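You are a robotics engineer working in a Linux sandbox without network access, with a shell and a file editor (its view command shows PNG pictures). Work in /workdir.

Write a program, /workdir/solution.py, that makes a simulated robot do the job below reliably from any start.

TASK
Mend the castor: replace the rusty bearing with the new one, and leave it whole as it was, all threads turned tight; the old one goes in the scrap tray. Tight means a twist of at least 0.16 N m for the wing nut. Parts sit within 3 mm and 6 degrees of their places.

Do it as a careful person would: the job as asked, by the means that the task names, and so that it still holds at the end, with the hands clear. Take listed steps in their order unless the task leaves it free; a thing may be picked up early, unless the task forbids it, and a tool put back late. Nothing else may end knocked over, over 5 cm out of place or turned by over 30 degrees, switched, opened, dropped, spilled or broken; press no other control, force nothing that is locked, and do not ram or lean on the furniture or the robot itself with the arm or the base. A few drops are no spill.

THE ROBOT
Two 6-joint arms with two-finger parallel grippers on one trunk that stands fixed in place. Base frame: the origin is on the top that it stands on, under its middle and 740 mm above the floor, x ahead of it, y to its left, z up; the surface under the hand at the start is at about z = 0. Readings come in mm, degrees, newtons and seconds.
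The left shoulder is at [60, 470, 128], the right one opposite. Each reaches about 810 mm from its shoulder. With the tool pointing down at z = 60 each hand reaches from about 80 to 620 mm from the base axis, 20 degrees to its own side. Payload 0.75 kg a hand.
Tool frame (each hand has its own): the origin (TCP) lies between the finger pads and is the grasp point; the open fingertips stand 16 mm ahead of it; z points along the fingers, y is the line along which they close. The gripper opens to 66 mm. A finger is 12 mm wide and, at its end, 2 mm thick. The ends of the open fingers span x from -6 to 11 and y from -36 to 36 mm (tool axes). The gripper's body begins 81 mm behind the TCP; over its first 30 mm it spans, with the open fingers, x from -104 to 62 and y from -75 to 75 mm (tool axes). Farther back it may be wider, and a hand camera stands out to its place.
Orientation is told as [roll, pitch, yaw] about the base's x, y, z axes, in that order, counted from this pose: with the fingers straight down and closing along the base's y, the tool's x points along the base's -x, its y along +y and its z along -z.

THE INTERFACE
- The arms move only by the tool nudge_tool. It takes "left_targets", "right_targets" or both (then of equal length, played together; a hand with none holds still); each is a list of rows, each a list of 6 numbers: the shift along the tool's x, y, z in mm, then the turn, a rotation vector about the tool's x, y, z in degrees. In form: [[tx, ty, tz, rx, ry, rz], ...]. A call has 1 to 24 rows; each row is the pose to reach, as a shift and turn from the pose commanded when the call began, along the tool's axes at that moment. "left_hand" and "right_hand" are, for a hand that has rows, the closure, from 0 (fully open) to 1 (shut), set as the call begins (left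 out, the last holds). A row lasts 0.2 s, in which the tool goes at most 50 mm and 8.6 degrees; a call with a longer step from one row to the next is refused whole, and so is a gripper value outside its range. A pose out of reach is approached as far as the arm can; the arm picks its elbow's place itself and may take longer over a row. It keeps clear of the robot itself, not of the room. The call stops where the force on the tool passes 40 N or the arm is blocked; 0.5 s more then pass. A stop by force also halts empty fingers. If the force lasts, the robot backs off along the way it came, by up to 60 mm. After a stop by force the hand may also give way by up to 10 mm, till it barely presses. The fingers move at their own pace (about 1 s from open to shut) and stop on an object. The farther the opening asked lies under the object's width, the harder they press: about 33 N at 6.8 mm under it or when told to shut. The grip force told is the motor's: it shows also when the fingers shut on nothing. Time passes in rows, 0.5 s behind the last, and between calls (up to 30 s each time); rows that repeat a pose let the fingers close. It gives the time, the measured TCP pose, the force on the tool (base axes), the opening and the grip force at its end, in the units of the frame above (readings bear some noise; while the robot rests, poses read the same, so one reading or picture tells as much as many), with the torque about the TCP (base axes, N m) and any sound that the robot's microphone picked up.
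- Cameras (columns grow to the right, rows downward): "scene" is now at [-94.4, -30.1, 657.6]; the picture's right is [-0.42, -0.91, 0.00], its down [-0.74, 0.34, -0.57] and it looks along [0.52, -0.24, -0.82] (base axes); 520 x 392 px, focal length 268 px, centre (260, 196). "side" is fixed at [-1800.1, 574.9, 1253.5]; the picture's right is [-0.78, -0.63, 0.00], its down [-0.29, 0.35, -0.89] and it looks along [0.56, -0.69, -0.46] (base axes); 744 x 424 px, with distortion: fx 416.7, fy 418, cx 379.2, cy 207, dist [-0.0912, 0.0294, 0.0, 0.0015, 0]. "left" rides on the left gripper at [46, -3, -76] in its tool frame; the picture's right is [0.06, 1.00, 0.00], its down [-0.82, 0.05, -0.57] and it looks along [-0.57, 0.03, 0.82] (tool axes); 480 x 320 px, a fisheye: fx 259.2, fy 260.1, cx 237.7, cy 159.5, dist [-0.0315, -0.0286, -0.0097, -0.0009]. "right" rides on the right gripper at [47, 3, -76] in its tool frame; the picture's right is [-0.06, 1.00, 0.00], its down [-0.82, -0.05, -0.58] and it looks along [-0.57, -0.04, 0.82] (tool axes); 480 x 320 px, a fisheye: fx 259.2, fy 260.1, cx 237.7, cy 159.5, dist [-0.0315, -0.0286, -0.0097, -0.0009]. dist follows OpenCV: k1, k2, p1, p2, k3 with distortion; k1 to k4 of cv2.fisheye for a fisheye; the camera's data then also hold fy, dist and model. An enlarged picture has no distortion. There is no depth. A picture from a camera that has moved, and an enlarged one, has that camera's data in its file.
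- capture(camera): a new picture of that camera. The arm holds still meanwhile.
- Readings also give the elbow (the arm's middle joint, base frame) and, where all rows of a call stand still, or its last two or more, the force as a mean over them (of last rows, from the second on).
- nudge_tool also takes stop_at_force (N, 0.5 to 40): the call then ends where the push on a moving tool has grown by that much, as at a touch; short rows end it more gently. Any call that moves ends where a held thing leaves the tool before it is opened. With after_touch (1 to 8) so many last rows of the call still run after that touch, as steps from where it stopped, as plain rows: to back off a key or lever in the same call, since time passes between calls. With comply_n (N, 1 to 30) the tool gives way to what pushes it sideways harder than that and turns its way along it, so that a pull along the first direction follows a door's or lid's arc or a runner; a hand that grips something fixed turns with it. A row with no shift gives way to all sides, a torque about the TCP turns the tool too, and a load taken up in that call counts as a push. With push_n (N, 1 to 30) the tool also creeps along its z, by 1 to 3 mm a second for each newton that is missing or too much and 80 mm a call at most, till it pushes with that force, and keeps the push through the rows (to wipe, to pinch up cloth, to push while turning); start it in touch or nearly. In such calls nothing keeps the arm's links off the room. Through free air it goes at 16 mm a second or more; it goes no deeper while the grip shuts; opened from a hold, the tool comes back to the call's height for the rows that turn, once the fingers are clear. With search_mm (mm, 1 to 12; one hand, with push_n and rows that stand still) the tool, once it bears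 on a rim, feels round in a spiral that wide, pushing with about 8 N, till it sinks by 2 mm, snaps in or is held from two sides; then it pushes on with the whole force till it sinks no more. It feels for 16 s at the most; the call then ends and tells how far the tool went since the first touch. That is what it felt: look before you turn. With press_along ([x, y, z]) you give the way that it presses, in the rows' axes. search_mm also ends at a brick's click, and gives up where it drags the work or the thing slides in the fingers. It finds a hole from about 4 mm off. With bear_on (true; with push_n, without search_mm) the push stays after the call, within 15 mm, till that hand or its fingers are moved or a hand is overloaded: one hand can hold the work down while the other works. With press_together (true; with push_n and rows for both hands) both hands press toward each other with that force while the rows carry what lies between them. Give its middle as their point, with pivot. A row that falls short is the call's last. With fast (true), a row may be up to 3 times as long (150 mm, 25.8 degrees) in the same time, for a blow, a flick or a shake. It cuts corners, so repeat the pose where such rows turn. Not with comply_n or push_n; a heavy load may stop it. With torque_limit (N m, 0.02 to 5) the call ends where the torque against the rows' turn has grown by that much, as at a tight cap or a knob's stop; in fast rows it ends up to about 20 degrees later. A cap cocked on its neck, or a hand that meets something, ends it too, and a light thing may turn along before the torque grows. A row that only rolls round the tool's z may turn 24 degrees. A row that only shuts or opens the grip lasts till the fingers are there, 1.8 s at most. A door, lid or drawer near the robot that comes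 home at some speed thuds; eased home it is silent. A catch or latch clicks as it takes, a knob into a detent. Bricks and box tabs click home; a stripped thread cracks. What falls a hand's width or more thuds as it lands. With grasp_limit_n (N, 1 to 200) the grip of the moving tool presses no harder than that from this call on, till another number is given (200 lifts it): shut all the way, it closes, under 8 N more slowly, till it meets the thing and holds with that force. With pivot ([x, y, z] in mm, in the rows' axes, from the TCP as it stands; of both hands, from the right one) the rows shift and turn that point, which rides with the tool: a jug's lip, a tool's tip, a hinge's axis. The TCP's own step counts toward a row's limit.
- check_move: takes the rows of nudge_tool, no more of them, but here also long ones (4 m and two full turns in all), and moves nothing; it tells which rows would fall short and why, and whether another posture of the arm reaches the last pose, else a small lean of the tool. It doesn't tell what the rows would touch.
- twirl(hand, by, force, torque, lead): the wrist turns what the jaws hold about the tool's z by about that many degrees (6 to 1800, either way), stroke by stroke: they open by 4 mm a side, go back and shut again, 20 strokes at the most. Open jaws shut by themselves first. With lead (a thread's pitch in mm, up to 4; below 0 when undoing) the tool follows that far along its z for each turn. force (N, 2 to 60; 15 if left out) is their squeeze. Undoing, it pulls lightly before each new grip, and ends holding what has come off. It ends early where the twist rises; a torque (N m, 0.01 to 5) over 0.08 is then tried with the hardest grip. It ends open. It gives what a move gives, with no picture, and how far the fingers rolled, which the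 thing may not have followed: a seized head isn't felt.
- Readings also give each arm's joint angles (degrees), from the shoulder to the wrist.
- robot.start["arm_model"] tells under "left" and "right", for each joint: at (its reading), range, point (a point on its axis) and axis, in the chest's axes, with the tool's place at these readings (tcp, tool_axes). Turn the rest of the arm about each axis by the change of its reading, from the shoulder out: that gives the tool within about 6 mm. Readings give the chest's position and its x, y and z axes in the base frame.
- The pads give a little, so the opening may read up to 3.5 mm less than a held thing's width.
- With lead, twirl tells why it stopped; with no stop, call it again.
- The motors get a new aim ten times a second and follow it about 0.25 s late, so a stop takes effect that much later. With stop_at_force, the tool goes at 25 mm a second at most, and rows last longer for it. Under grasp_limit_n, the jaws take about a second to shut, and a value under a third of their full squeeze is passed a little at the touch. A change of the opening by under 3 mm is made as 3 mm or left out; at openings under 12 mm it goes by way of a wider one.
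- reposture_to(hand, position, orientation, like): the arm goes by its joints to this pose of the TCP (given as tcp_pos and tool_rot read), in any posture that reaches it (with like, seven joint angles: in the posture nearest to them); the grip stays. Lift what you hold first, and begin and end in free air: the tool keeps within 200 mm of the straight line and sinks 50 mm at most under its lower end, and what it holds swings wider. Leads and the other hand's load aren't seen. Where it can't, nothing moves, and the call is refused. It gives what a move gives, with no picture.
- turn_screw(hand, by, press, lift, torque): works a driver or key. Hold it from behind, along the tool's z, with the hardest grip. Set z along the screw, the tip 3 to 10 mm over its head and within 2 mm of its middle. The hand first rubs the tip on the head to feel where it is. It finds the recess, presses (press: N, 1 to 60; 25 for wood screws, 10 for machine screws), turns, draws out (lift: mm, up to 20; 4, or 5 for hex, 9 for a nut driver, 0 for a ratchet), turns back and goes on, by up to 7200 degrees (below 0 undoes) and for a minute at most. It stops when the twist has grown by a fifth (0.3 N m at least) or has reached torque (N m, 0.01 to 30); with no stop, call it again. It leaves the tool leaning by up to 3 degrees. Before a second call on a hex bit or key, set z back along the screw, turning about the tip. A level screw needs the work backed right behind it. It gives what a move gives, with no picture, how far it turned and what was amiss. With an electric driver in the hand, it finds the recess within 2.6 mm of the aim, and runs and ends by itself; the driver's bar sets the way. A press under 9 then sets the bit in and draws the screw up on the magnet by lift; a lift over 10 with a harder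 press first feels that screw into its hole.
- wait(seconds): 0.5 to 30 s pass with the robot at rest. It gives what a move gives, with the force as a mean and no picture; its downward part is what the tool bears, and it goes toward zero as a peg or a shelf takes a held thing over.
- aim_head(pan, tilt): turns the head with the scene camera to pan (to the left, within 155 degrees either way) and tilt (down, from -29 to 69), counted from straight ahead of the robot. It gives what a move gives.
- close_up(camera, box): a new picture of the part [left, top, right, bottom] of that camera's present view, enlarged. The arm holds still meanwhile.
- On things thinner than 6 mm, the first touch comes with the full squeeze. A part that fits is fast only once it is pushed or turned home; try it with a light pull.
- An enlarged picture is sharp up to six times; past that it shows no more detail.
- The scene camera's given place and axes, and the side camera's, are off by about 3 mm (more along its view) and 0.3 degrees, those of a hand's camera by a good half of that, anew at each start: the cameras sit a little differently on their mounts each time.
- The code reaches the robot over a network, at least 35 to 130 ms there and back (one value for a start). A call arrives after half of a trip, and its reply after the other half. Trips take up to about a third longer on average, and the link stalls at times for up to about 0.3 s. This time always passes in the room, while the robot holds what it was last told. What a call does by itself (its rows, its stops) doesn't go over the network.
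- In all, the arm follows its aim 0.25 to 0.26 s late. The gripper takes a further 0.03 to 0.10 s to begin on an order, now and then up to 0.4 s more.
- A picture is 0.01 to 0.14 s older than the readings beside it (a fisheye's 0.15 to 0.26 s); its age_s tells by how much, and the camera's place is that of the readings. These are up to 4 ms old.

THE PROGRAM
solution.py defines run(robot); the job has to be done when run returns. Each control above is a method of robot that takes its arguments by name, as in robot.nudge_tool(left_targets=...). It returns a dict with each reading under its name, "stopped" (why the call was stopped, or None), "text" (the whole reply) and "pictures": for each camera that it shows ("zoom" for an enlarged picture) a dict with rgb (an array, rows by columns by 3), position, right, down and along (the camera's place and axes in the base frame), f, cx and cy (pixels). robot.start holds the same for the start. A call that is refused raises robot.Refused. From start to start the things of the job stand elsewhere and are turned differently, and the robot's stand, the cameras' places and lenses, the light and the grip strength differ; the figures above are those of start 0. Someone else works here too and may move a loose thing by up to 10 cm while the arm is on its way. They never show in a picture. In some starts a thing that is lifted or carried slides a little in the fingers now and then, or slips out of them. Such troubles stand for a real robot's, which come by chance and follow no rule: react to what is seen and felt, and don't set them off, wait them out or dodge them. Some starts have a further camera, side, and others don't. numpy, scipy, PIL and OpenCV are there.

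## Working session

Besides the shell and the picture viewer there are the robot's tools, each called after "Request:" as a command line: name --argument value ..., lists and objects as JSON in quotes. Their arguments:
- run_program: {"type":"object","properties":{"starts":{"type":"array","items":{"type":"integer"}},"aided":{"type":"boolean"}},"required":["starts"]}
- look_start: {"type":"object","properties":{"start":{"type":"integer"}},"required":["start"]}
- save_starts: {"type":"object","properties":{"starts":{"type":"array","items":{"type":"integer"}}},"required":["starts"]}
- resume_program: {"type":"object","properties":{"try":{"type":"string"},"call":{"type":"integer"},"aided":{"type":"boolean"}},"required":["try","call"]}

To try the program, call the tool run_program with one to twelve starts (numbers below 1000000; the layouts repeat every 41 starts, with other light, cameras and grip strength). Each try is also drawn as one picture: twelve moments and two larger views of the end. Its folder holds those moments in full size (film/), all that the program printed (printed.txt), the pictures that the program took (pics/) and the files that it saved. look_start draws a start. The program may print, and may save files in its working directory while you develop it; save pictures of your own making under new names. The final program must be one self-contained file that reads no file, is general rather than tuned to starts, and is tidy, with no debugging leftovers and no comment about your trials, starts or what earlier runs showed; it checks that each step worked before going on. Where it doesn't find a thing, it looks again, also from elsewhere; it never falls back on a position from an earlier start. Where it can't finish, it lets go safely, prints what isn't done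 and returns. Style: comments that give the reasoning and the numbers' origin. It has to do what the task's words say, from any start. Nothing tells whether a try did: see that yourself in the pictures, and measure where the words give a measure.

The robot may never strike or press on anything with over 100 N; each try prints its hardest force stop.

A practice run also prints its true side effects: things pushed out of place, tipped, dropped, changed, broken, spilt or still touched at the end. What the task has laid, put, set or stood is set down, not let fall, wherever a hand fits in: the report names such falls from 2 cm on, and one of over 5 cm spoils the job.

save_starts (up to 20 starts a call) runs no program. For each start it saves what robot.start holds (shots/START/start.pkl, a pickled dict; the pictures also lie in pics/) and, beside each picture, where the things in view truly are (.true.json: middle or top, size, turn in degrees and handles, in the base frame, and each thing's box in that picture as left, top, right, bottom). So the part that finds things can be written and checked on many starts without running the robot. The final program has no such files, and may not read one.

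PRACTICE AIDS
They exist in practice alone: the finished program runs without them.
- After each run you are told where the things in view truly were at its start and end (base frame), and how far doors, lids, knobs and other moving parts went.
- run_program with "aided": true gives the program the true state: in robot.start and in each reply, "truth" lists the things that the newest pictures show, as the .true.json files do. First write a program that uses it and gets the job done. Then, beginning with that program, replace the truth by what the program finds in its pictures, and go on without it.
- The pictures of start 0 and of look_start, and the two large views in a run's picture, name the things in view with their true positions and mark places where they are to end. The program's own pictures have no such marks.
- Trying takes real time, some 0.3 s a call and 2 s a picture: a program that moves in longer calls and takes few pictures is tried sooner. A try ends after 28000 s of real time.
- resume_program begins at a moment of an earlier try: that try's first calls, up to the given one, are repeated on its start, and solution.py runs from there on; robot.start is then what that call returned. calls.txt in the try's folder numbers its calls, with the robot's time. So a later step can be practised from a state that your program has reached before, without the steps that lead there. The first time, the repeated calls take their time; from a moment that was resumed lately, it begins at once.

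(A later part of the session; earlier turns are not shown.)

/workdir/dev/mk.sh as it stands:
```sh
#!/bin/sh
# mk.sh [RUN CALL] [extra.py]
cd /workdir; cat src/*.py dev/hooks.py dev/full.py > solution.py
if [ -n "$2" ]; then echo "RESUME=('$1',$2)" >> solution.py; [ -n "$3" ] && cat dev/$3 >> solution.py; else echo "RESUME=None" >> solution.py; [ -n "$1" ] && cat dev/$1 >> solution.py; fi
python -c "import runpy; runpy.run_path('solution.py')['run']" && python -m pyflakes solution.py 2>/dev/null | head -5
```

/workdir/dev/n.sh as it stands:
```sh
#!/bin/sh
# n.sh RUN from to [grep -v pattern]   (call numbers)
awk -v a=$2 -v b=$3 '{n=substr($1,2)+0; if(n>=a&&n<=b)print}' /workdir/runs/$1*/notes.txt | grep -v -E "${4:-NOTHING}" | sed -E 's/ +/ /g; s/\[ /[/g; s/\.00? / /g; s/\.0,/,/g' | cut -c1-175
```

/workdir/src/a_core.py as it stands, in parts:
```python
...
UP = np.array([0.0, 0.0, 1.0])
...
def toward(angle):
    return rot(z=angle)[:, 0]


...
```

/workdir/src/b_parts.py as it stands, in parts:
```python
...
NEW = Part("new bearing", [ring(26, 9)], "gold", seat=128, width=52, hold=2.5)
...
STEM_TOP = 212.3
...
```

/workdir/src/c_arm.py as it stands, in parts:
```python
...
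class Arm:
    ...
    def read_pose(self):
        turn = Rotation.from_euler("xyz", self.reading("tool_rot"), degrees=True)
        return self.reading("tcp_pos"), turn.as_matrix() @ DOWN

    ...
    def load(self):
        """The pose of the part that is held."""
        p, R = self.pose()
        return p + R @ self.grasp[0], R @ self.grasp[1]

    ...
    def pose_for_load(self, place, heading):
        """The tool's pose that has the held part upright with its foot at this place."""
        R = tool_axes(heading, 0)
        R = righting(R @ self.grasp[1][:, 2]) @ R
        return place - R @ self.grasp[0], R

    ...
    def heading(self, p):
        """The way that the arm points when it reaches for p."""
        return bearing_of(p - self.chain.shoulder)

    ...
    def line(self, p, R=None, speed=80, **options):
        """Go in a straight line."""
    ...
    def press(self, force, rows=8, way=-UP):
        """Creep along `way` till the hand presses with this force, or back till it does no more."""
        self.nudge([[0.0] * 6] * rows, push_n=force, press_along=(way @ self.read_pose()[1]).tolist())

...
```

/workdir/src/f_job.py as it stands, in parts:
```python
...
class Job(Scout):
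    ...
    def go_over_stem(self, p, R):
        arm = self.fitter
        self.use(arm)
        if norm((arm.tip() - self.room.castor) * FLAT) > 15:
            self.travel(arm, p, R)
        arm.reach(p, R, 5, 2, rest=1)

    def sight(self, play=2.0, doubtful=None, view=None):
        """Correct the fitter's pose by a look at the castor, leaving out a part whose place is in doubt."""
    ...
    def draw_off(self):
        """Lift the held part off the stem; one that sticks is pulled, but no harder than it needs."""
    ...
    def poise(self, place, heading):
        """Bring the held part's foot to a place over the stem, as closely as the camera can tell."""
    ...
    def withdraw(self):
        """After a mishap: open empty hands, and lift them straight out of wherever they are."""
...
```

```bash
cd /workdir; dev/n.sh 047_start0 619 682 'wing nut q|identify|colour|trim|shift' | cut -c1-165
```

```text
[619] r line<pick_up 6 tip [126.4 -120.6 58.1] F [-0. 0. -6.] Tz -0.06 gap 33.10 j7 1 
[619] == STEP thick washer held -> on the castor t 943 cpu 36
[620] r swing<travel 13 tip [269.1 -112.9 253.3] F [-6. -8. -6.] Tz -0.10 gap 33.10 j7 -1 
[621] r swing<travel 10 tip [317.1 -35.7 244.9] F [-7. -13. -8.] Tz 0.10 gap 33.10 j7 -0 
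[622] fit 117 check_load<sight thick washer q 0.08 moved [-0.7 0.7 0.2 0.4 -0.3 0. ] p [305.7 -32.5 240.1] tilt 0.1 TRUE [312, -34, 245.0] 241 -85 3
[622] fit 117 check_load<sight thick washer q 0.88 moved [9.4 -5.3 1.6 -2. 0.2 0. ] p [315.8 -38.6 241.5] tilt 2.4 TRUE [312, -34, 245.0] 241 -85 3
[622] fit 117 check_load<sight thick washer q 0.83 moved [-0.1 -0.2 0.4 -0.9 0.4 -0. ] p [315.6 -38.9 241.9] tilt 3.3 TRUE [312, -34, 245.0] 241 -85 3
[622] fit 117 sight<put_on Turned q 0.83 moved [0.4 0.2 -0.3 0.1 -0.1 0. ] p [305. -33.2 -0.3] tilt 0.1
[623] r line<reach 6 tip [306.4 -26.8 217.8] F [8. 14. 5.] Tz 0.10 gap 33.10 j7 1 
[626] fit 118 check_load<sight thick washer q 0.81 moved [0.1 -0.5 0.1 -0.1 0.5 -0. ] p [303.7 -34.3 218.8] tilt 1.6 TRUE [300, -29, 222.0] 218 -85 1
[626] fit 118 sight<poise Turned q 0.87 moved [0.3 -0.2 0. 0.1 0.2 0. ] p [304.1 -33.5 0. ] tilt 0.2
[631] fit 119 check_load<sight thick washer q 0.79 moved [-0.3 0.3 0. 0.1 -0. -0. ] p [303.3 -32.9 219.5] tilt 1 TRUE [300, -29, 222.0] 219 -85 1
[631] fit 119 sight<poise Turned q 0.87 moved [-0.2 0.3 -0.1 0. 0.1 0. ] p [303.7 -33.2 -0.1] tilt 0.1
[635] fit 120 check_load<sight thick washer q 0.81 moved [-0.1 -0.1 -0.2 0. 0.1 -0. ] p [304. -33.7 218.2] tilt 1 TRUE [301, -29, 221.0] 218 -85 1
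[635] fit 120 sight<poise Turned q 0.87 moved [-0.2 -0.2 -0.1 -0. 0.1 0. ] p [303.8 -33.8 -0.1] tilt 0.1
[636] r line<thread_on 6 tip [305.8 -30.7 213.1] F [6. 11. 8.] Tz -0.03 gap 33.10 j7 1 
[637] fit 121 check_load<sight thick washer q 0.82 moved [0.1 0.1 0.1 0.4 -0.4 -0. ] p [304.2 -33.8 209.9] tilt 1.4 TRUE [301, -29, 213.0] 209 -85 1
[637] fit 121 sight<thread_on Turned q 0.87 moved [-0. 0.1 0.1 0.1 -0.1 0. ] p [304.4 -33.3 0.1] tilt 0.1
[638] r press<thread_on 4 tip [305.8 -31. 212. ] F [3. 8. 3.] Tz -0.05 gap 33.10 j7 1 2
[639] r line<thread_on 3 tip [305. -32.2 222.3] F [-6. -9. -5.] Tz -0.11 gap 33.10 j7 1 
[644] fit 122 check_load<sight thick washer q 0.84 moved [0.2 -0. -0.4 0. 0. 0. ] p [306.8 -33.5 217.4] tilt 1.7 TRUE [303, -29, 221.0] 217 -84 2
[644] fit 122 sight<poise Turned q 0.88 moved [0.3 -0.2 -0.2 -0. -0. 0. ] p [304.5 -33.9 -0.2] tilt 0.0
[648] fit 123 check_load<sight thick washer q 0.88 moved [-0.1 0.5 -0.1 0.3 -0.4 -0. ] p [304.4 -32.4 218.5] tilt 2.1 TRUE [301, -29, 222.0] 218 -85 2
[648] fit 123 sight<poise Turned q 0.85 moved [-0.2 0.4 0.1 0. -0. 0. ] p [304. -33.1 0.1] tilt 0.0
[649] r line<thread_on 7 tip [305.8 -30.2 213.6] F [-1. -0. 9.] Tz -0.05 gap 33.10 j7 1 
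[650] fit 124 check_load<sight thick washer q 0.79 moved [0.1 -0.4 0.1 -0.5 0.4 0. ] p [304.3 -33.4 210.2] tilt 0.4 TRUE [301, -29, 213.0] 210 -85 0
[650] fit 124 sight<thread_on Turned q 0.84 moved [-0.2 -0.3 -0.1 -0. 0.1 0. ] p [303.9 -34. -0.1] tilt 0.1
[651] r press<thread_on 4 tip [305.8 -30.1 213.5] F [-1. -1. 7.] Tz -0.03 gap 33.10 j7 1 2
[652] r line<thread_on 3 tip [306. -30.3 218.7] F [-6. -10. -6.] Tz -0.04 gap 33.10 j7 1 
[655] fit 125 check_load<sight thick washer q 0.80 moved [-0.1 -0.1 0.4 -0.3 0.3 -0. ] p [303.9 -34.1 218.5] tilt 1.2 TRUE [300, -30, 221.0] 218 -85 1
[655] fit 125 sight<poise Turned q 0.86 moved [0.2 0. 0.2 -0. 0. 0. ] p [304.4 -33.6 0.2] tilt 0.0
[656] r line<thread_on 6 tip [305.6 -29.7 213.5] F [4. 6. 9.] Tz -0.09 gap 33.10 j7 1 
[657] fit 126 check_load<sight thick washer q 0.80 moved [-0. -0. -0.4 0. 0. 0. ] p [304. -33. 210.2] tilt 0.6 TRUE [301, -29, 213.0] 210 -84 1
[657] fit 126 sight<thread_on Turned q 0.88 moved [-0.1 -0. -0.1 0. 0. 0. ] p [304.1 -33.6 -0.1] tilt 0.0
[658] r press<thread_on 4 tip [305.5 -29.9 213.5] F [0. 1. 3.] Tz -0.02 gap 33.10 j7 1 2
[659] r line<thread_on 3 tip [305. -30.4 217.5] F [-6. -11. -6.] Tz -0.14 gap 33.10 j7 1 
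[659] !! MISHAP the thick washer doesn't go on thread_on<put_on<advance<persist
[660] r line<reach 4 tip [306.1 -29.5 235.2] F [-7. -12. -7.] Tz -0.06 gap 33.10 j7 1 
[660] == STEP thick washer held -> on the castor t 993 cpu 38
[661] r line<reach 4 tip [305.7 -29.6 246.7] F [-4. -6. -7.] Tz 0.05 gap 33.10 j7 1 
[662] fit 127 check_load<sight thick washer q 0.83 moved [0. -0.1 0.1 -0.5 -0.2 0. ] p [304.2 -33. 243.5] tilt 0.8 TRUE [301, -29, 246.0] 243 -84 0
[662] fit 127 sight<put_on Turned q 0.89 moved [0.6 0.3 0.1 0.1 -0.2 0. ] p [305.4 -32.9 0.1] tilt 0.3
[663] r line<reach 5 tip [306.9 -27.8 221. ] F [7. 14. 4.] Tz 0.12 gap 33.10 j7 1 
[667] fit 128 check_load<sight thick washer q 0.80 moved [0.3 0.1 0.3 0.2 0.3 -0. ] p [304.1 -33.6 220.6] tilt 0.7 TRUE [301, -29, 223.0] 220 -85 1
[667] fit 128 sight<poise Turned q 0.89 moved [-0.3 -0.3 0.1 -0. 0.1 0. ] p [303.7 -34. 0.1] tilt 0.1
[668] r line<thread_on 7 tip [305.6 -30.2 213.3] F [5. 8. 8.] Tz 0.12 gap 33.10 j7 1 
[669] fit 129 check_load<sight thick washer q 0.84 moved [-0.1 0.2 -0.6 0.5 -0.4 0. ] p [304.2 -33.4 209.7] tilt 1.9 TRUE [301, -29, 213.0] 209 -84 2
[669] fit 129 sight<thread_on Turned q 0.86 moved [-0.3 0.1 -0.1 -0. 0.1 0. ] p [303.7 -33.6 -0.1] tilt 0.1
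[670] r press<thread_on 4 tip [305.7 -30.4 213.4] F [5. 8. 7.] Tz 0.14 gap 33.10 j7 1 2
[671] r line<thread_on 3 tip [305.4 -31.2 222.1] F [-4. -8. -6.] Tz -0.12 gap 33.10 j7 1 
[676] fit 130 check_load<sight thick washer q 0.86 moved [-0. 0. 0.1 0.1 -0. 0. ] p [305. -33.1 218.5] tilt 2.3 TRUE [301, -29, 222.0] 218 -85 2
[676] fit 130 sight<poise Turned q 0.89 moved [0.2 0. 0.1 -0. 0. 0. ] p [304.4 -33.6 0.1] tilt 0.0
[677] r line<thread_on 7 tip [305.4 -30.6 205.7] F [-4. -5. -2.] Tz -0.10 gap 33.10 j7 1 
[678] r press<force_along 6 tip [305.5 -30.3 190.2] F [2. 4. 8.] Tz -0.06 gap 33.10 j7 1 4
[679] r press<put_on 6 tip [305.5 -30.3 190.1] F [2. 4. 9.] Tz -0.06 gap 33.10 j7 1 3
[680] r open<let_go 1 tip [306. -29.9 190.4] F [2. 4. 3.] Tz 0.01 gap 65.90 j7 1 
[681] r line<let_go 7 tip [305.4 -31.1 217.7] F [-6. -10. -5.] Tz -0.11 gap 65.90 j7 1 
[682] fit 131 sight<gauge Turned q 0.85 moved [-0.3 0. -0.1 -0.1 -0.3 -0. ] p [304.6 -34. -0.1] tilt 0.3
[682] fit 131 gauge<let_go thick washer q 0.95 moved [0.3 0.1 -0.7 0.2 -0. -0. ] p [304.5 -33.4 186.3] tilt 0.2 TRUE [300, -29, 190.0] 187 -85 0
[682] fit 131 sight<gauge Turned q 0.89 moved [0. -0. -0.2 0.2 -0.2 0. ] p [304.6 -33.1 -0.2] tilt 0.3
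[682] == STEP wing nut lying -> on the castor t 1020 cpu 39
```

```bash
cd /workdir; dev/n.sh 047_start0 430 463 'wing nut q|identify|colour|trim|shift' | cut -c1-165
```

```text
[430] r line<thread_on 7 tip [303.3 -34. 212. ] F [1. 3. 9.] Tz -0.07 gap 49.70 j7 1 
[431] fit 83 check_load<sight new bearing q 0.92 moved [-0.1 0.3 -0. -0. 0. -0. ] p [303.8 -33.4 209.7] tilt 1.1 TRUE [300, -29, 212.0] 206 43 1
[431] fit 83 sight<thread_on Turned q 0.74 moved [0.2 0.7 0.4 -0.8 0.4 -0. ] p [303.2 -35. 0.4] tilt 0.9
[432] r press<force_along 14 tip [302.8 -35.4 211.6] F [1. 4. 11.] Tz -0.05 gap 49.70 j7 1 4
[433] r press<force_along 14 tip [302.7 -35.4 211.5] F [2. 5. 15.] Tz 0.02 gap 49.70 j7 1 10
[434] r press<force_along 14 tip [302.7 -35.3 198.9] F [1. 2. 17.] Tz 0 gap 49.70 j7 1 16
[435] r press<force_along 14 tip [302.5 -35.2 186.5] F [-0. 0. 18.] Tz 0.01 gap 49.70 j7 1 16
[436] r press<force_along 14 tip [302.5 -35.2 175.4] F [-2. -2. 18.] Tz 0.03 gap 49.70 j7 1 16
[437] r press<force_along 14 tip [302.2 -35. 162.4] F [-1. -1. 16.] Tz 0.01 gap 49.70 j7 1 16
[438] r press<force_along 9 tip [302.4 -35. 154.7] F [-1. -1. 17.] Tz 0.02 gap 49.70 j7 1 16
[439] r press<force_along 7 tip [302.3 -35.1 148.5] F [-1. 0. 18.] Tz 0.06 gap 49.70 j7 1 16
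[440] r press<force_along 6 tip [302.1 -34.8 144. ] F [0. -1. 16.] Tz 0.04 gap 49.70 j7 1 16
[441] r press<force_along 6 tip [302. -34.9 139.4] F [-1. -2. 16.] Tz 0.03 gap 49.70 j7 1 16
[442] r press<force_along 6 tip [302. -34.9 134.7] F [-0. 1. 16.] Tz 0.04 gap 49.70 j7 1 16
[443] r press<force_along 6 tip [302. -34.8 133.7] F [-1. 0. 20.] Tz 0.04 gap 49.70 j7 1 16
[444] r press<force_along 6 tip [302. -34.7 133.7] F [-0. -0. 20.] Tz 0.04 gap 49.70 j7 1 16
[445] r press<put_on 6 tip [302.1 -34.8 133.6] F [-2. -3. 6.] Tz 0.06 gap 49.70 j7 1 3
[446] r open<let_go 1 tip [301.5 -34.5 133.6] F [2. 4. 2.] Tz -0.06 gap 65.90 j7 1 
[447] r line<let_go 7 tip [300.5 -38.4 153.4] F [-0. 1. -4.] Tz -0.08 gap 65.90 j7 1 
[448] fit 84 sight<gauge Turned q 0.86 moved [-1. -1.1 0.4 0.6 -0.2 0. ] p [303.9 -32.9 0.4] tilt 0.7
[448] fit 84 gauge<let_go new bearing q 0.92 moved [-0.3 -0.4 -0.2 0.6 -0.2 -0. ] p [303.9 -33.9 131.1] tilt 0.6 TRUE [300, -29, 133.0] 128 43 2
[448] == STEP new bearing stem -> on the castor t 693 cpu 29
[449] r line<reach 5 tip [305.7 -34.2 149. ] F [-8. -13. -4.] Tz -0.12 gap 65.90 j7 0 
[450] fit 85 sight<gauge Turned q 0.76 moved [-0.3 -0.9 0.2 -0.2 0.3 -0. ] p [302.9 -35.1 0.2] tilt 0.4
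[450] fit 85 gauge<press_home new bearing q 0.88 moved [0.7 1.4 0.5 0.3 -0.1 -0. ] p [304.5 -32.5 131.6] tilt 0.4 TRUE [300, -29, 133.0] 128 43 2
[453] r open<press_home 1 tip [304. -33.7 148.4] F [-5. -9. -3.] Tz -0.04 gap 33.10 j7 1 
[454] r press<force_along 6 tip [305.4 -30.8 140.9] F [3. 8. 13.] Tz -0.05 gap 33.10 j7 1 8
[455] r press<force_along 6 tip [305.5 -30.6 140.2] F [2. 5. 17.] Tz 0.05 gap 33.10 j7 1 14
[456] r press<force_along 6 tip [305.5 -30.6 140.3] F [2. 2. 24.] Tz 0.05 gap 33.10 j7 1 20
[457] r press<force_along 6 tip [305.4 -30.6 140.3] F [2. 2. 31.] Tz 0.07 gap 33.10 j7 1 26
[458] r press<force_along 6 tip [305.4 -30.6 140.3] F [1. 1. 33.] Tz 0.06 gap 33.10 j7 1 28
[459] r press<press_home 8 tip [305.5 -30.6 140.3] F [-3. -7. 7.] Tz 0.08 gap 32.80 j7 1 2
[460] r line<press_home 3 tip [304.7 -32. 140.3] F [-8. -12. -3.] Tz -0.01 gap 33.10 j7 1 
[461] r open<let_go 1 tip [307.9 -32.8 140.4] F [5. 9. 3.] Tz 0.02 gap 65.90 j7 1 
[462] r line<let_go 7 tip [306.4 -32.8 159.3] F [-8. -16. -5.] Tz -0.16 gap 65.90 j7 1 
[463] fit 86 sight<gauge Turned q 0.94 moved [0. 0. 2.1 0.1 -0. 0. ] p [304.3 -33.3 2.1] tilt 0.1
[463] fit 86 gauge<let_go new bearing q 0.88 moved [0.3 1.2 -2.8 0.2 0. -0. ] p [304.5 -32.3 128.5] tilt 0.2 TRUE [300, -29, 133.0] 128 43 0
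[463] fit 86 sight<gauge Turned q 0.85 moved [-0. -0. 0.2 0.2 -0.1 -0. ] p [304.5 -33.1 0.2] tilt 0.2
[463] == STEP top race lying -> on the castor t 714 cpu 29
```

```bash
cd /workdir; cat > dev/x_seek.py <<'E'
def main(J):
    arm,room=J.fitter,J.room; part=arm.part; heading=arm.heading(room.castor); top=STEM_TOP
    J.go_over_stem(*arm.pose_for_load(room.castor+J.GATE*UP,heading)); J.sight(3.0)
    rng=np.random.default_rng(1)
    for i,(off,w) in enumerate([(1.3,2),(1.3,3),(1.5,4),(2.5,4),(3.5,5),(1.3,5),(1.3,1.5),(2,3)]):
        aim=off*toward(rng.uniform(0,360)); place=room.castor+aim
        try:
            J.poise(place+(top+6)*UP,heading)
            arm.line(*arm.pose_for_load(place+(top-10)*UP,heading),speed=20)
            J.sight(); a=arm.load()[0]-room.castor; t=TRUTH[part.name]; t0=J.link.state['clock']
            s='off %.1f w %.1f line->%s true %s %s'%(off,w,a,t['centre'][:2],t['foot_top_z'][0])
            if a[2]>top-7:
                r=J.link('nudge_tool',**{arm.side+'_targets':[[0.]*6]*2},push_n=6 if part is not NEW else 10,search_mm=w,press_along=(-UP@arm.read_pose()[1]).tolist())
                arm.lag=np.zeros(6)
                J.sight(); t=TRUTH[part.name]
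                s+=' seek->%s true %s %s tilt %s dt %.1f'%(arm.load()[0]-room.castor,t['centre'][:2],t['foot_top_z'][0],t['tilt'],J.link.state['clock']-t0)
                s+=' | '+' '.join(l for l in r['text'].split('\n') if ':' not in l[:26])[:200]
            print(s)
            arm.press(1,rows=4); J.draw_off()
        except Mishap as m:
            print('mishap',m); 
            if not arm.part: break
            J.withdraw()
E
dev/mk.sh 047_start0 619 x_seek.py
```

```text
(no output)
```

Request:
resume_program --try "047_start0" --call 619 --aided true

```text
start 0: the program ran to its end; ended at 1165 s after 140 calls; force stops 0; side effects: castor washer is still touched; picture: runs/048_start0/film.png
truly, at the start (base frame, mm): new bearing middle [234.0, -193.0, 5.0], turned 34.0 degrees; top race middle [300.0, -30.0, 141.0], turned -90.0 degrees; dust cover middle [300.0, -30.0, 151.0], turned -90.0 degrees; steel sleeve middle [300.0, -30.0, 172.0], turned -90.0 degrees; red bumper middle [300.0, -30.0, 168.0], turned -90.0 degrees; thick washer middle [300.0, -30.0, 190.0], turned -90.0 degrees; wing nut middle [300.0, -30.0, 206.0], turned -90.0 degrees; rusty bearing middle [300.0, -30.0, 133.0], turned -90.0 degrees; castor scrap top [280.0, -330.0, 4.0], turned -90.0 degrees; figure nine tile middle [270.0, 485.0, 29.0], turned -90.0 degrees; figure one tile middle [355.0, 485.0, 29.0], turned -90.0 degrees; letter o tile middle [270.0, 415.0, 29.0], turned -90.0 degrees; letter i tile middle [270.0, 555.0, 29.0], turned -90.0 degrees; letter y tile middle [185.0, 485.0, 29.0], turned -90.0 degrees; tile stand middle [270.0, 485.0, 8.0], turned -90.0 degrees; rupee tile middle [185.0, 415.0, 29.0], turned -90.0 degrees
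truly, at the end (base frame, mm): new bearing middle [300.0, -29.0, 133.0], turned 43.0 degrees; top race middle [300.0, -29.0, 141.0], turned -105.0 degrees; dust cover middle [300.0, -29.0, 151.0], turned -89.0 degrees; steel sleeve middle [301.0, -30.0, 172.0], turned -98.0 degrees; red bumper middle [301.0, -29.0, 168.0], turned -88.0 degrees; thick washer middle [296.0, -30.0, 239.0], turned -84.0 degrees; wing nut middle [166.0, -26.0, 12.0], turned 76.0 degrees; rusty bearing middle [284.0, -331.0, 9.0], turned -13.0 degrees; castor scrap top [286.0, -331.0, 4.0], turned -90.0 degrees; letter o tile middle [270.0, 415.0, 29.0], turned -90.0 degrees; rupee tile middle [185.0, 415.0, 29.0], turned -90.0 degrees; figure nine tile middle [270.0, 485.0, 29.0], turned -90.0 degrees; letter y tile middle [185.0, 485.0, 29.0], turned -90.0 degrees; tile stand middle [270.0, 485.0, 8.0], turned -90.0 degrees; figure one tile middle [355.0, 485.0, 29.0], turned -90.0 degrees; letter i tile middle [270.0, 555.0, 29.0], turned -90.0 degrees
off 1.3 w 2.0 line->[ -0.6   0.2 200.8] true [300.0, -29.0] 201.0
   [663] stopped: stopped in row 2 (right hand): it sank and bears again, or is held from two sides; the commanded pose is now the measured one
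off 1.3 w 3.0 line->[  0.2   0.  209.6] true [301.0, -29.0] 210.0 seek->[  0.3   1.1 186. ] true [300.0, -29.0] 187.0 tilt 0 dt 18.6 | right joints allow a turn about the tool's z of: [170.0, -170.0] the right tool went since the first touch: [-0.2, 1.3, -1.5] stopped in row 2 (right hand): it sank and bears again, or is held from tw
   [678] stopped: stopped in row 2 (right hand): it sank and bears again, or is held from two sides; the commanded pose is now the measured one
off 1.5 w 4.0 line->[  2.7   1.6 211.7] true [303.0, -28.0] 212.0 seek->[  0.6   0.6 186.2] true [301.0, -29.0] 187.0 tilt 0 dt 6.3 | right joints allow a turn about the tool's z of: [170.0, -170.0] the right tool went since the first touch: [-2.7, -1.8, -25.1] stopped in row 2 (right hand): it sank and bears again, or is held from 
   [700] stopped: stopped in row 2 (right hand): it sank and bears again, or is held from two sides; the commanded pose is now the measured one
off 2.5 w 4.0 line->[  4.3  -0.1 212.2] true [305.0, -30.0] 212.0 seek->[  0.   -0.1 186.8] true [300.0, -30.0] 186.0 tilt 5 dt 12.7 | right joints allow a turn about the tool's z of: [170.0, -170.0] the right tool went since the first touch: [-5.0, -1.1, -25.2] stopped in row 2 (right hand): it sank and bears again, or is held from 
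   [714] stopped: stopped in row 2 (right hand): it sank and bears again, or is held from two sides; the commanded pose is now the measured one
off 3.5 w 5.0 line->[ -1.6   4.5 211.2] true [298.0, -26.0] 212.0 seek->[  0.1   0.3 186.3] true [299.0, -30.0] 187.0 tilt 2 dt 10.3 | right joints allow a turn about the tool's z of: [170.0, -170.0] the right tool went since the first touch: [1.0, -4.8, -25.1] stopped in row 2 (right hand): it sank and bears again, or is held from t
off 1.3 w 5.0 line->[ -0.4   0.4 204.1] true [299.0, -30.0] 204.0
off 1.3 w 1.5 line->[ -0.2  -0.1 203.9] true [300.0, -31.0] 204.0
off 2.0 w 3.0 line->[ -0.4   1.1 206.2] true [299.0, -29.0] 207.0 seek->[  0.7   1.4 186.4] true [300.0, -29.0] 187.0 tilt 0 dt 18.7 | right joints allow a turn about the tool's z of: [170.0, -170.0] the right tool went since the first touch: [0.1, -0.2, -0.7]
left [('thick washer', 'on the castor')] calls 759 pics 38 real 504 cpu 10
```

```bash
cd /workdir; dev/n.sh 047_start31 272 312 'wing nut q|identify|colour|trim' | cut -c1-165
```

```text
[272] l swing<travel 14 tip [343.7 66.3 244.3] F [-8. 10. -6.] Tz 0.14 gap 66 j7 0 
[273] fit 51 sight<gauge Turned q 0.93 moved [-0.2 0.2 0.2 0.1 0.2 0. ] p [346. 69.9 0.2] tilt 0.2
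[273] shift l [-6. 3.3 -0.8] [-1.3 3.4 0. ]
[273] fit 51 gauge<grip_on_stem rusty bearing q 0.86 moved [0. 0. -0.4 0. 0. 0. ] p [346.8 69.6 127.6] tilt 0 TRUE [350, 70, 133.0] 128 -90 0
[273] fit 51 sight<gauge Turned q 0.89 moved [-0. 0. -0. 0. 0. 0.] p [346.6 69.6 -0. ] tilt 0.0
[273] shift l [-6.1 3.3 -0.8] [-1.4 3.4 0. ]
[274] l line<move_on_stem 5 tip [344.5 64.9 211.5] F [0. -1. 3.] Tz -0.17 gap 66 j7 20 
[275] l line<move_on_stem 5 tip [345.4 63.7 180.2] F [0. 1. 4.] Tz -0.14 gap 66 j7 41 
[276] l line<move_on_stem 5 tip [345.9 65.5 143.4] F [-0. 3. 2.] Tz -0.11 gap 66 j7 60 
[277] l line<reach 6 tip [354.1 69.3 138.6] F [6. -12. 0.] Tz -0.06 gap 66 j7 74 
[279] fit 52 sight<grip_on_stem Turned q 0.53 moved [1.2 -5.2 0.9 -0.4 -0.5 -0. ] p [349.4 63.3 0.9] tilt 0.6
[279] fit 52 sight<grip_on_stem Turned q 0.72 moved [-0.8 -5. 4.3 -0.4 0.3 0. ] p [345.1 63.4 4.3] tilt 0.5
[279] fit 52 sight<grip_on_stem Turned q 0.80 moved [-1. -0. 1.3 -0.2 -0.3 0. ] p [345.1 62.8 5.6] tilt 0.6
[279] shift l [-4.3 8.4 -6.4] [-0.8 3.5 0. ]
[283] l line<reach 5 tip [353.5 68. 119.6] F [0. -1. 4.] Tz 0.01 gap 66 j7 76 
[287] l take<grip_on_stem 1 tip [354.7 68.7 118.4] F [-5. 9. 0.] Tz 0.04 gap 48.50 j7 76 
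[288] l line<draw_off 4 tip [354.3 70. 121.1] F [-1. 8. -22.] Tz -0.01 gap 48.50 j7 75 
[289] l press<force_along 14 tip [354.2 70.4 122.4] F [0. 4. -20.] Tz -0.02 gap 48.80 j7 74 14
[290] l press<force_along 14 tip [354.8 71. 132.7] F [2. 3. -24.] Tz 0.03 gap 48.50 j7 73 20
[291] l press<force_along 14 tip [354.9 71.5 139.7] F [3. -0. -27.] Tz 0.04 gap 48.50 j7 72 20
[292] l press<force_along 14 tip [354.9 72.4 170.5] F [6. -5. -26.] Tz -0.01 gap 48.50 j7 68 26
[293] l press<force_along 10 tip [354.7 73.5 232.9] F [3. -4. -3.] Tz 0.12 gap 48.50 j7 66 26
[294] == STEP rusty bearing held -> in the scrap tray t 462 cpu 18
[295] l swing<travel 8 tip [262.4 67.7 246.9] F [3. -12. 2.] Tz -0.06 gap 48.50 j7 76 
[296] l swing<travel 22 tip [202.4 -37.1 63.3] F [-1. -2. 3.] Tz 0.13 gap 48.50 j7 5 
[297] l swing<travel 3 tip [200.2 -38.6 60.4] F [-1. -1. 3.] Tz 0.09 gap 48.50 j7 4 
[298] fit 53 check_load<check_ground rusty bearing q 0.87 moved [-0.6 -0.5 -0.2 0.9 1.1 0. ] p [198.2 -31.2 69.7] tilt 1.4 TRUE [209, -26, 71.0] 65 -165 2
[299] l line<reach 6 tip [204.1 -38.6 11.6] F [2. 0. 3.] Tz -0.07 gap 48.50 j7 8 
[300] l press<set_down 8 tip [204.6 -40.8 8.4] F [0. 1. 5.] Tz -0.15 gap 48.80 j7 8 3
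[301] l press<set_down 8 tip [204.5 -40.8 8.4] F [1. 2. 5.] Tz -0.11 gap 48.80 j7 8 3
[302] l press<set_down 8 tip [204.5 -40.8 8.4] F [0. 2. 6.] Tz -0.12 gap 48.80 j7 8 3
[302] !! MISHAP something is in the way under the rusty bearing set_down<advance<persist<mend
[303] l line<withdraw 6 tip [204.9 -37.5 49.5] F [1. -1. -7.] Tz 0.07 gap 48.50 j7 5 
[303] == STEP rusty bearing held -> in the scrap tray t 481 cpu 18
[304] l swing<travel 5 tip [201.3 -39. 64.2] F [2. -7. -5.] Tz 0.12 gap 48.50 j7 5 
[305] fit 54 check_load<check_ground rusty bearing q 0.86 moved [-0.1 -0. 0.3 -0.3 -0.5 0. ] p [199.1 -31.3 73.6] tilt 0.8 TRUE [210, -26, 74.0] 69 -165 1
[306] l line<reach 6 tip [200.7 -39. 16.6] F [-2. 0. 3.] Tz -0.04 gap 48.50 j7 6 
[308] l press<set_down 8 tip [202.7 -39.5 7.5] F [-1. -1. 6.] Tz -0.13 gap 48.80 j7 6 3
[309] l press<set_down 8 tip [202.6 -39.5 7.5] F [-1. -1. 6.] Tz -0.13 gap 48.80 j7 6 3
[310] l press<set_down 8 tip [202.6 -39.5 7.5] F [-0. 0. 5.] Tz -0.09 gap 48.80 j7 6 3
[310] !! MISHAP something is in the way under the rusty bearing set_down<advance<persist<mend
[311] l line<withdraw 6 tip [204.1 -36.1 51.3] F [-0. -1. -6.] Tz 0.10 gap 48.50 j7 5 
[311] == STEP rusty bearing held -> in the scrap tray t 494 cpu 19
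[312] l swing<travel 5 tip [204.1 -37.8 63.8] F [1. -7. -4.] Tz 0.08 gap 48.50 j7 4 
```

```bash
cd /workdir; grep -H -E "left the (fingers|tool)" runs/*/notes.txt | cut -c1-220 | head -20; grep -H "SOUND" runs/*/notes.txt | cut -c1-200 | head -20
```

```text
runs/032_start13/notes.txt:[297] STOP stopped in row 1 (left hand): the held thing left the tool; the commanded pose is now the measured one
runs/032_start13/notes.txt:[297] !! MISHAP the rusty bearing has left the fingers line<move_on_stem<draw_off<withdraw
runs/033_start13/notes.txt:[291] STOP stopped in row 3 (left hand): the held thing left the tool; the commanded pose is now the measured one
runs/033_start13/notes.txt:[291] !! MISHAP stopped in row 3 (left hand): the held thing left the tool; the commanded pose is now the measured one line<main<run
runs/035_start13/notes.txt:[348] STOP stopped in row 2 (left hand): the held thing left the tool; the commanded pose is now the measured one
runs/035_start13/notes.txt:[348] !! MISHAP stopped in row 2 (left hand): the held thing left the tool; the commanded pose is now the measured one line<trial<main<run
runs/037_start13/notes.txt:[395] !! MISHAP the rusty bearing has left the fingers swing<travel<go_home<use
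runs/042_start13/notes.txt:[289] STOP stopped in row 3 (left hand): the held thing left the tool; the commanded pose is now the measured one
runs/042_start13/notes.txt:[289] !! MISHAP stopped in row 3 (left hand): the held thing left the tool; the commanded pose is now the measured one line<trial<main<run
runs/042_start13/notes.txt:[308] STOP stopped in row 3 (left hand): the held thing left the tool; the commanded pose is now the measured one
runs/042_start13/notes.txt:[308] !! MISHAP stopped in row 3 (left hand): the held thing left the tool; the commanded pose is now the measured one line<trial<main<run
runs/042_start13/notes.txt:[397] STOP stopped in row 3 (left hand): the held thing left the tool; the commanded pose is now the measured one
runs/042_start13/notes.txt:[397] !! MISHAP stopped in row 3 (left hand): the held thing left the tool; the commanded pose is now the measured one line<trial<main<run
runs/043_start13/notes.txt:[325] STOP stopped in row 7 (right hand): the held thing left the tool; the commanded pose is now the measured one
runs/043_start13/notes.txt:[325] !! MISHAP the rusty bearing has left the fingers swing<travel<set_down<advance
runs/044_start13/notes.txt:[344] !! MISHAP the rusty bearing has left the fingers swing<travel<set_down<advance
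runs/047_start11/notes.txt:[62] STOP stopped in row 7 (left hand): the held thing left the tool; the commanded pose is now the measured one
runs/047_start11/notes.txt:[62] !! MISHAP the wing nut has left the fingers roll<turn_nut<stroke<unscrew
runs/028_start13/notes.txt:[264] SOUND heard: thud
```

```bash
cd /workdir; dev/n.sh 043_start13 316 345 'wing nut q|colour|trim|shift' | cut -c1-165 | head -40; echo; dev/n.sh 044_start13 333 362 'wing nut q|colour|trim|shift' | cut -c1-165 | head -40; dev/n.sh 028_start13 258 266 'wing nut q|colour|trim|shift'| cut -c1-165
```

```text
[316] fit 5 spot_lying<pick_up rusty bearing q 0.89 moved [2.8 3.6 0.2 0.1 0.3 0. ] p [223.3 -39.5 0.2] tilt 0.3 TRUE [224, -43, 5.0] 0 -155 0
[317] r line<reach 6 tip [221.8 -44. 13.9] F [-1. 2. 3.] Tz -0.02 gap 65.90 j7 -1 
[319] fit 6 pick_up<advance rusty bearing q 0.86 moved [-0.6 -0.2 0.3 0.2 0.1 0. ] p [219.9 -43.3 0.3] tilt 0.2 TRUE [224, -43, 5.0] 0 -155 0
[322] r line<reach 3 tip [220.7 -43.2 2.8] F [2. 1. 11.] Tz 0.22 gap 65.90 j7 -1 
[323] r take<pick_up 1 tip [219. -42.1 2.6] F [-1. -4. 8.] Tz -0.04 gap 49.70 j7 -1 
[324] r line<pick_up 6 tip [219. -44.1 54. ] F [2. 0. -6.] Tz 0.07 gap 49.70 j7 -1 
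[324] == STEP rusty bearing held -> in the scrap tray t 503 cpu 2
[325] STOP stopped in row 7 (right hand): the held thing left the tool; the commanded pose is now the measured one
[325] !! MISHAP the rusty bearing has left the fingers swing<travel<set_down<advance
[325] r swing<travel 15 tip [289.2 -127.9 68.7] F [-2. -2. 0.] Tz 0 gap 0 j7 -28 
[326] r open<withdraw 1 tip [289.5 -128.4 68.6] F [-2. -2. -0.] Tz -0.01 gap 65.90 j7 -28 
[326] == STEP rusty bearing lost -> in the scrap tray t 508 cpu 3
[327] r swing<travel 17 tip [237.2 -378. 302.2] F [0. 1. -5.] Tz 0.02 gap 65.90 j7 -0 
[330] fit 8 find_tray<take_stock Box q 0.83 moved [-0.9 0.9 0. -0. -0. 0.1] p [331.6 -230.3 0. ] tilt 0 yaw 90
[331] fit 9 identify<search_view rusty bearing q 0.93 moved [-0.3 0.6 1.7 0. -0.4 0. ] p [264.7 -79.4 1.7] tilt 0.4 TRUE [265, -80, 5.0] 0 -145 0
[331] fit 9 identify<search_view rusty bearing q 0.93 moved [-0.2 0. 0.3 0. 0. 0. ] p [264.5 -79.4 2. ] tilt 0.3 TRUE [265, -80, 5.0] 0 -145 0
[332] fit 10 identify<search_view steel sleeve q 0.90 moved [-5.6 -4.5 -0.6 -0.3 0.3 -0. ] p [369.3 315.4 -0.6] tilt 0.4 TRUE [368, 312, 15.0] 0 -46 0
[332] fit 10 identify<search_view steel sleeve q 0.90 moved [-0.1 -0.1 0.2 -0. 0. 0. ] p [369.2 315.3 -0.4] tilt 0.5 TRUE [368, 312, 15.0] 0 -46 0
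[332] == STEP rusty bearing lying -> in the scrap tray t 513 cpu 3
[333] r swing<travel 20 tip [271.6 -82.1 65.1] F [-3. -9. 1.] Tz -0.01 gap 65.90 j7 -0 
[334] fit 11 spot_lying<pick_up rusty bearing q 0.87 moved [-4.6 0.3 -0. 0.3 -0. 0. ] p [261. -79.3 -0. ] tilt 0.3 TRUE [265, -80, 5.0] 0 -145 0
[335] r line<reach 7 tip [268.6 -76.1 20.8] F [1. -1. 3.] Tz 0.14 gap 65.90 j7 0 
[337] fit 12 pick_up<advance rusty bearing q 0.87 moved [-0.8 -1.4 -0.1 -0. 0.2 0. ] p [264.7 -81. -0.1] tilt 0.2 TRUE [265, -80, 5.0] 0 -145 0
[339] r line<reach 3 tip [266.1 -77.8 3.3] F [-1. 0. 5.] Tz -0.08 gap 65.90 j7 -0 
[342] r take<pick_up 1 tip [265.6 -79.6 3. ] F [0. 3. 6.] Tz -0.08 gap 51 j7 -1 
[343] r line<pick_up 6 tip [265.5 -83.6 57.6] F [1. -0. -6.] Tz 0.08 gap 51 j7 -0 
[343] == STEP rusty bearing held -> in the scrap tray t 530 cpu 4
[344] r swing<travel 13 tip [330.9 -229.4 78.9] F [6. 7. -1.] Tz -0.03 gap 51 j7 -60 
[345] fit 13 check_load<check_ground rusty bearing q 0.84 moved [0.3 0.5 0. 0.2 0. 0. ] p [331.2 -228.9 75.9] tilt 0.9 TRUE [330, -227, 81.0] 76 -120 2

[343] == STEP rusty bearing held -> in the scrap tray t 530 cpu 0
[344] !! MISHAP the rusty bearing has left the fingers swing<travel<set_down<advance
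[344] r swing<travel 8 tip [333. -231.6 76.5] F [-6. -3. -1.] Tz -0.05 gap 1.90 j7 -59 
[345] r open<withdraw 1 tip [334.2 -230.5 77.2] F [-1. 0. 1.] Tz 0.05 gap 65.90 j7 -59 
[345] == STEP rusty bearing lost -> in the scrap tray t 534 cpu 1
[346] r swing<travel 20 tip [239.5 -379.5 303.8] F [2. -0. -4.] Tz 0.10 gap 65.90 j7 0 
[349] fit 1 find_tray<take_stock Box q 0.84 moved [-2.1 0.1 0. -0. -0. -0.4] p [396.7 -272.4 0. ] tilt 0 yaw -90
[350] fit 2 identify<search_view rusty bearing q 0.65 moved [-6.7 2.5 -2.6 2.2 0.4 -0. ] p [363.3 -264.8 1.4] tilt 2.2 TRUE [360, -264, 9.0] 4 -149 0
[350] fit 2 identify<search_view rusty bearing q 0.63 moved [0.3 -0.1 -0.2 0.5 -0.3 -0. ] p [363.6 -264.9 1.2] tilt 2.7 TRUE [360, -264, 9.0] 4 -149 0
[351] fit 3 identify<search_view steel sleeve q 0.91 moved [-5.6 -4.6 -0.5 -0.4 0.2 -0. ] p [369.3 315.3 -0.5] tilt 0.5 TRUE [368, 312, 15.0] 0 -46 0
[351] fit 3 identify<search_view steel sleeve q 0.91 moved [-0.2 -0.1 0.2 -0. 0. -0. ] p [369.2 315.2 -0.3] tilt 0.5 TRUE [368, 312, 15.0] 0 -46 0
[351] == STEP new bearing lying -> on the castor t 540 cpu 1
[352] l swing<travel 22 tip [115.8 53.4 56.2] F [-0. 1. 3.] Tz 0.08 gap 65.90 j7 -22 
[353] fit 4 spot_lying<pick_up new bearing q 0.95 moved [-1.4 1.1 -0.2 -0.6 -0.2 0. ] p [114.5 51.4 -0.2] tilt 0.7 TRUE [116, 50, 5.0] 0 70 0
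[354] l line<reach 6 tip [114.8 50.2 12.8] F [-0. -1. 4.] Tz 0.07 gap 65.90 j7 -24 
[356] fit 5 pick_up<advance new bearing q 0.04 moved [0.1 0.2 -0.3 0. -0. -0. ] p [116. 50.5 -0.3] tilt 0 TRUE [116, -1, 5.0] 0 70 0
[356] fit 5 pick_up<advance new bearing q 0.11 moved [6.1 -1.8 5. -0. -0. 0. ] p [122. 48.5 5. ] tilt 0 TRUE [116, -1, 5.0] 0 70 0
[356] fit 5 pick_up<advance new bearing q 0.11 moved [0. -0. 0.1 0.1 0. 0. ] p [122. 48.5 5.1] tilt 0.1 TRUE [116, -1, 5.0] 0 70 0
[356] fit 5 pick_up<advance new bearing q 0.11 moved [5.7 -0.6 6.1 -0.1 0.1 0. ] p [121.6 49.7 6.1] tilt 0.2 TRUE [116, -1, 5.0] 0 70 0
[356] fit 5 pick_up<advance new bearing q 0.11 moved [-0. 0.1 0.1 -0. 0. -0. ] p [121.6 49.8 6.2] tilt 0.2 TRUE [116, -1, 5.0] 0 70 0
[356] !! MISHAP the new bearing isn't under the hand pick_up<advance<persist<mend
[357] l line<withdraw 6 tip [115.9 53.9 58.4] F [0. 1. -7.] Tz -0.06 gap 65.90 j7 -22 
[357] == STEP new bearing lost -> on the castor t 552 cpu 2
[358] l swing<travel 22 tip [238.9 378.8 303.8] F [-1. -1. -2.] Tz 0 gap 65.90 j7 1 
[361] fit 7 find_tray<take_stock Box q 0.82 moved [-3. 0.2 0. -0. -0. -0.4] p [397. -272.3 0. ] tilt 0 yaw -90
[362] fit 8 identify<search_view new bearing q 0.98 moved [0.3 -0.8 2. 0.1 -0.8 0. ] p [115.3 -0.8 2. ] tilt 0.8 TRUE [116, -1, 5.0] 0 70 0
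[362] fit 8 identify<search_view new bearing q 0.97 moved [-0.1 0. 0.3 0. -0. 0. ] p [115.3 -0.8 2.3] tilt 0.8 TRUE [116, -1, 5.0] 0 70 0
[258] l swing<travel 16 tip [236.5 377.6 302.3] F [-0. 0. -7.] Tz 0.10 gap 19.70 j7 3 
[261] fit 69 find_tray<take_stock Box q 0.83 moved [-0.9 0.9 0. -0. -0. 0.1] p [331.6 -230.3 0. ] tilt 0 yaw 90
[261] !! MISHAP the place to set it down has changed check_ground<set_down<advance<persist
[261] == STEP steel sleeve held -> aside t 382 cpu 30
[262] l swing<travel 16 tip [365.4 315.6 91.5] F [1. -0. 4.] Tz -0.06 gap 19.70 j7 5 
[263] fit 70 check_load<check_ground steel sleeve q 0.79 moved [-0.4 0.6 0.6 1.3 0.1 0. ] p [367.7 315.2 76.9] tilt 1.2 TRUE [368, 312, 91.0] 76 -48 2
[264] SOUND heard: thud
[264] l swing<travel 15 tip [235.4 377.2 304.6] F [-1. -1. -6.] Tz 0.15 gap 19.70 j7 3 
```

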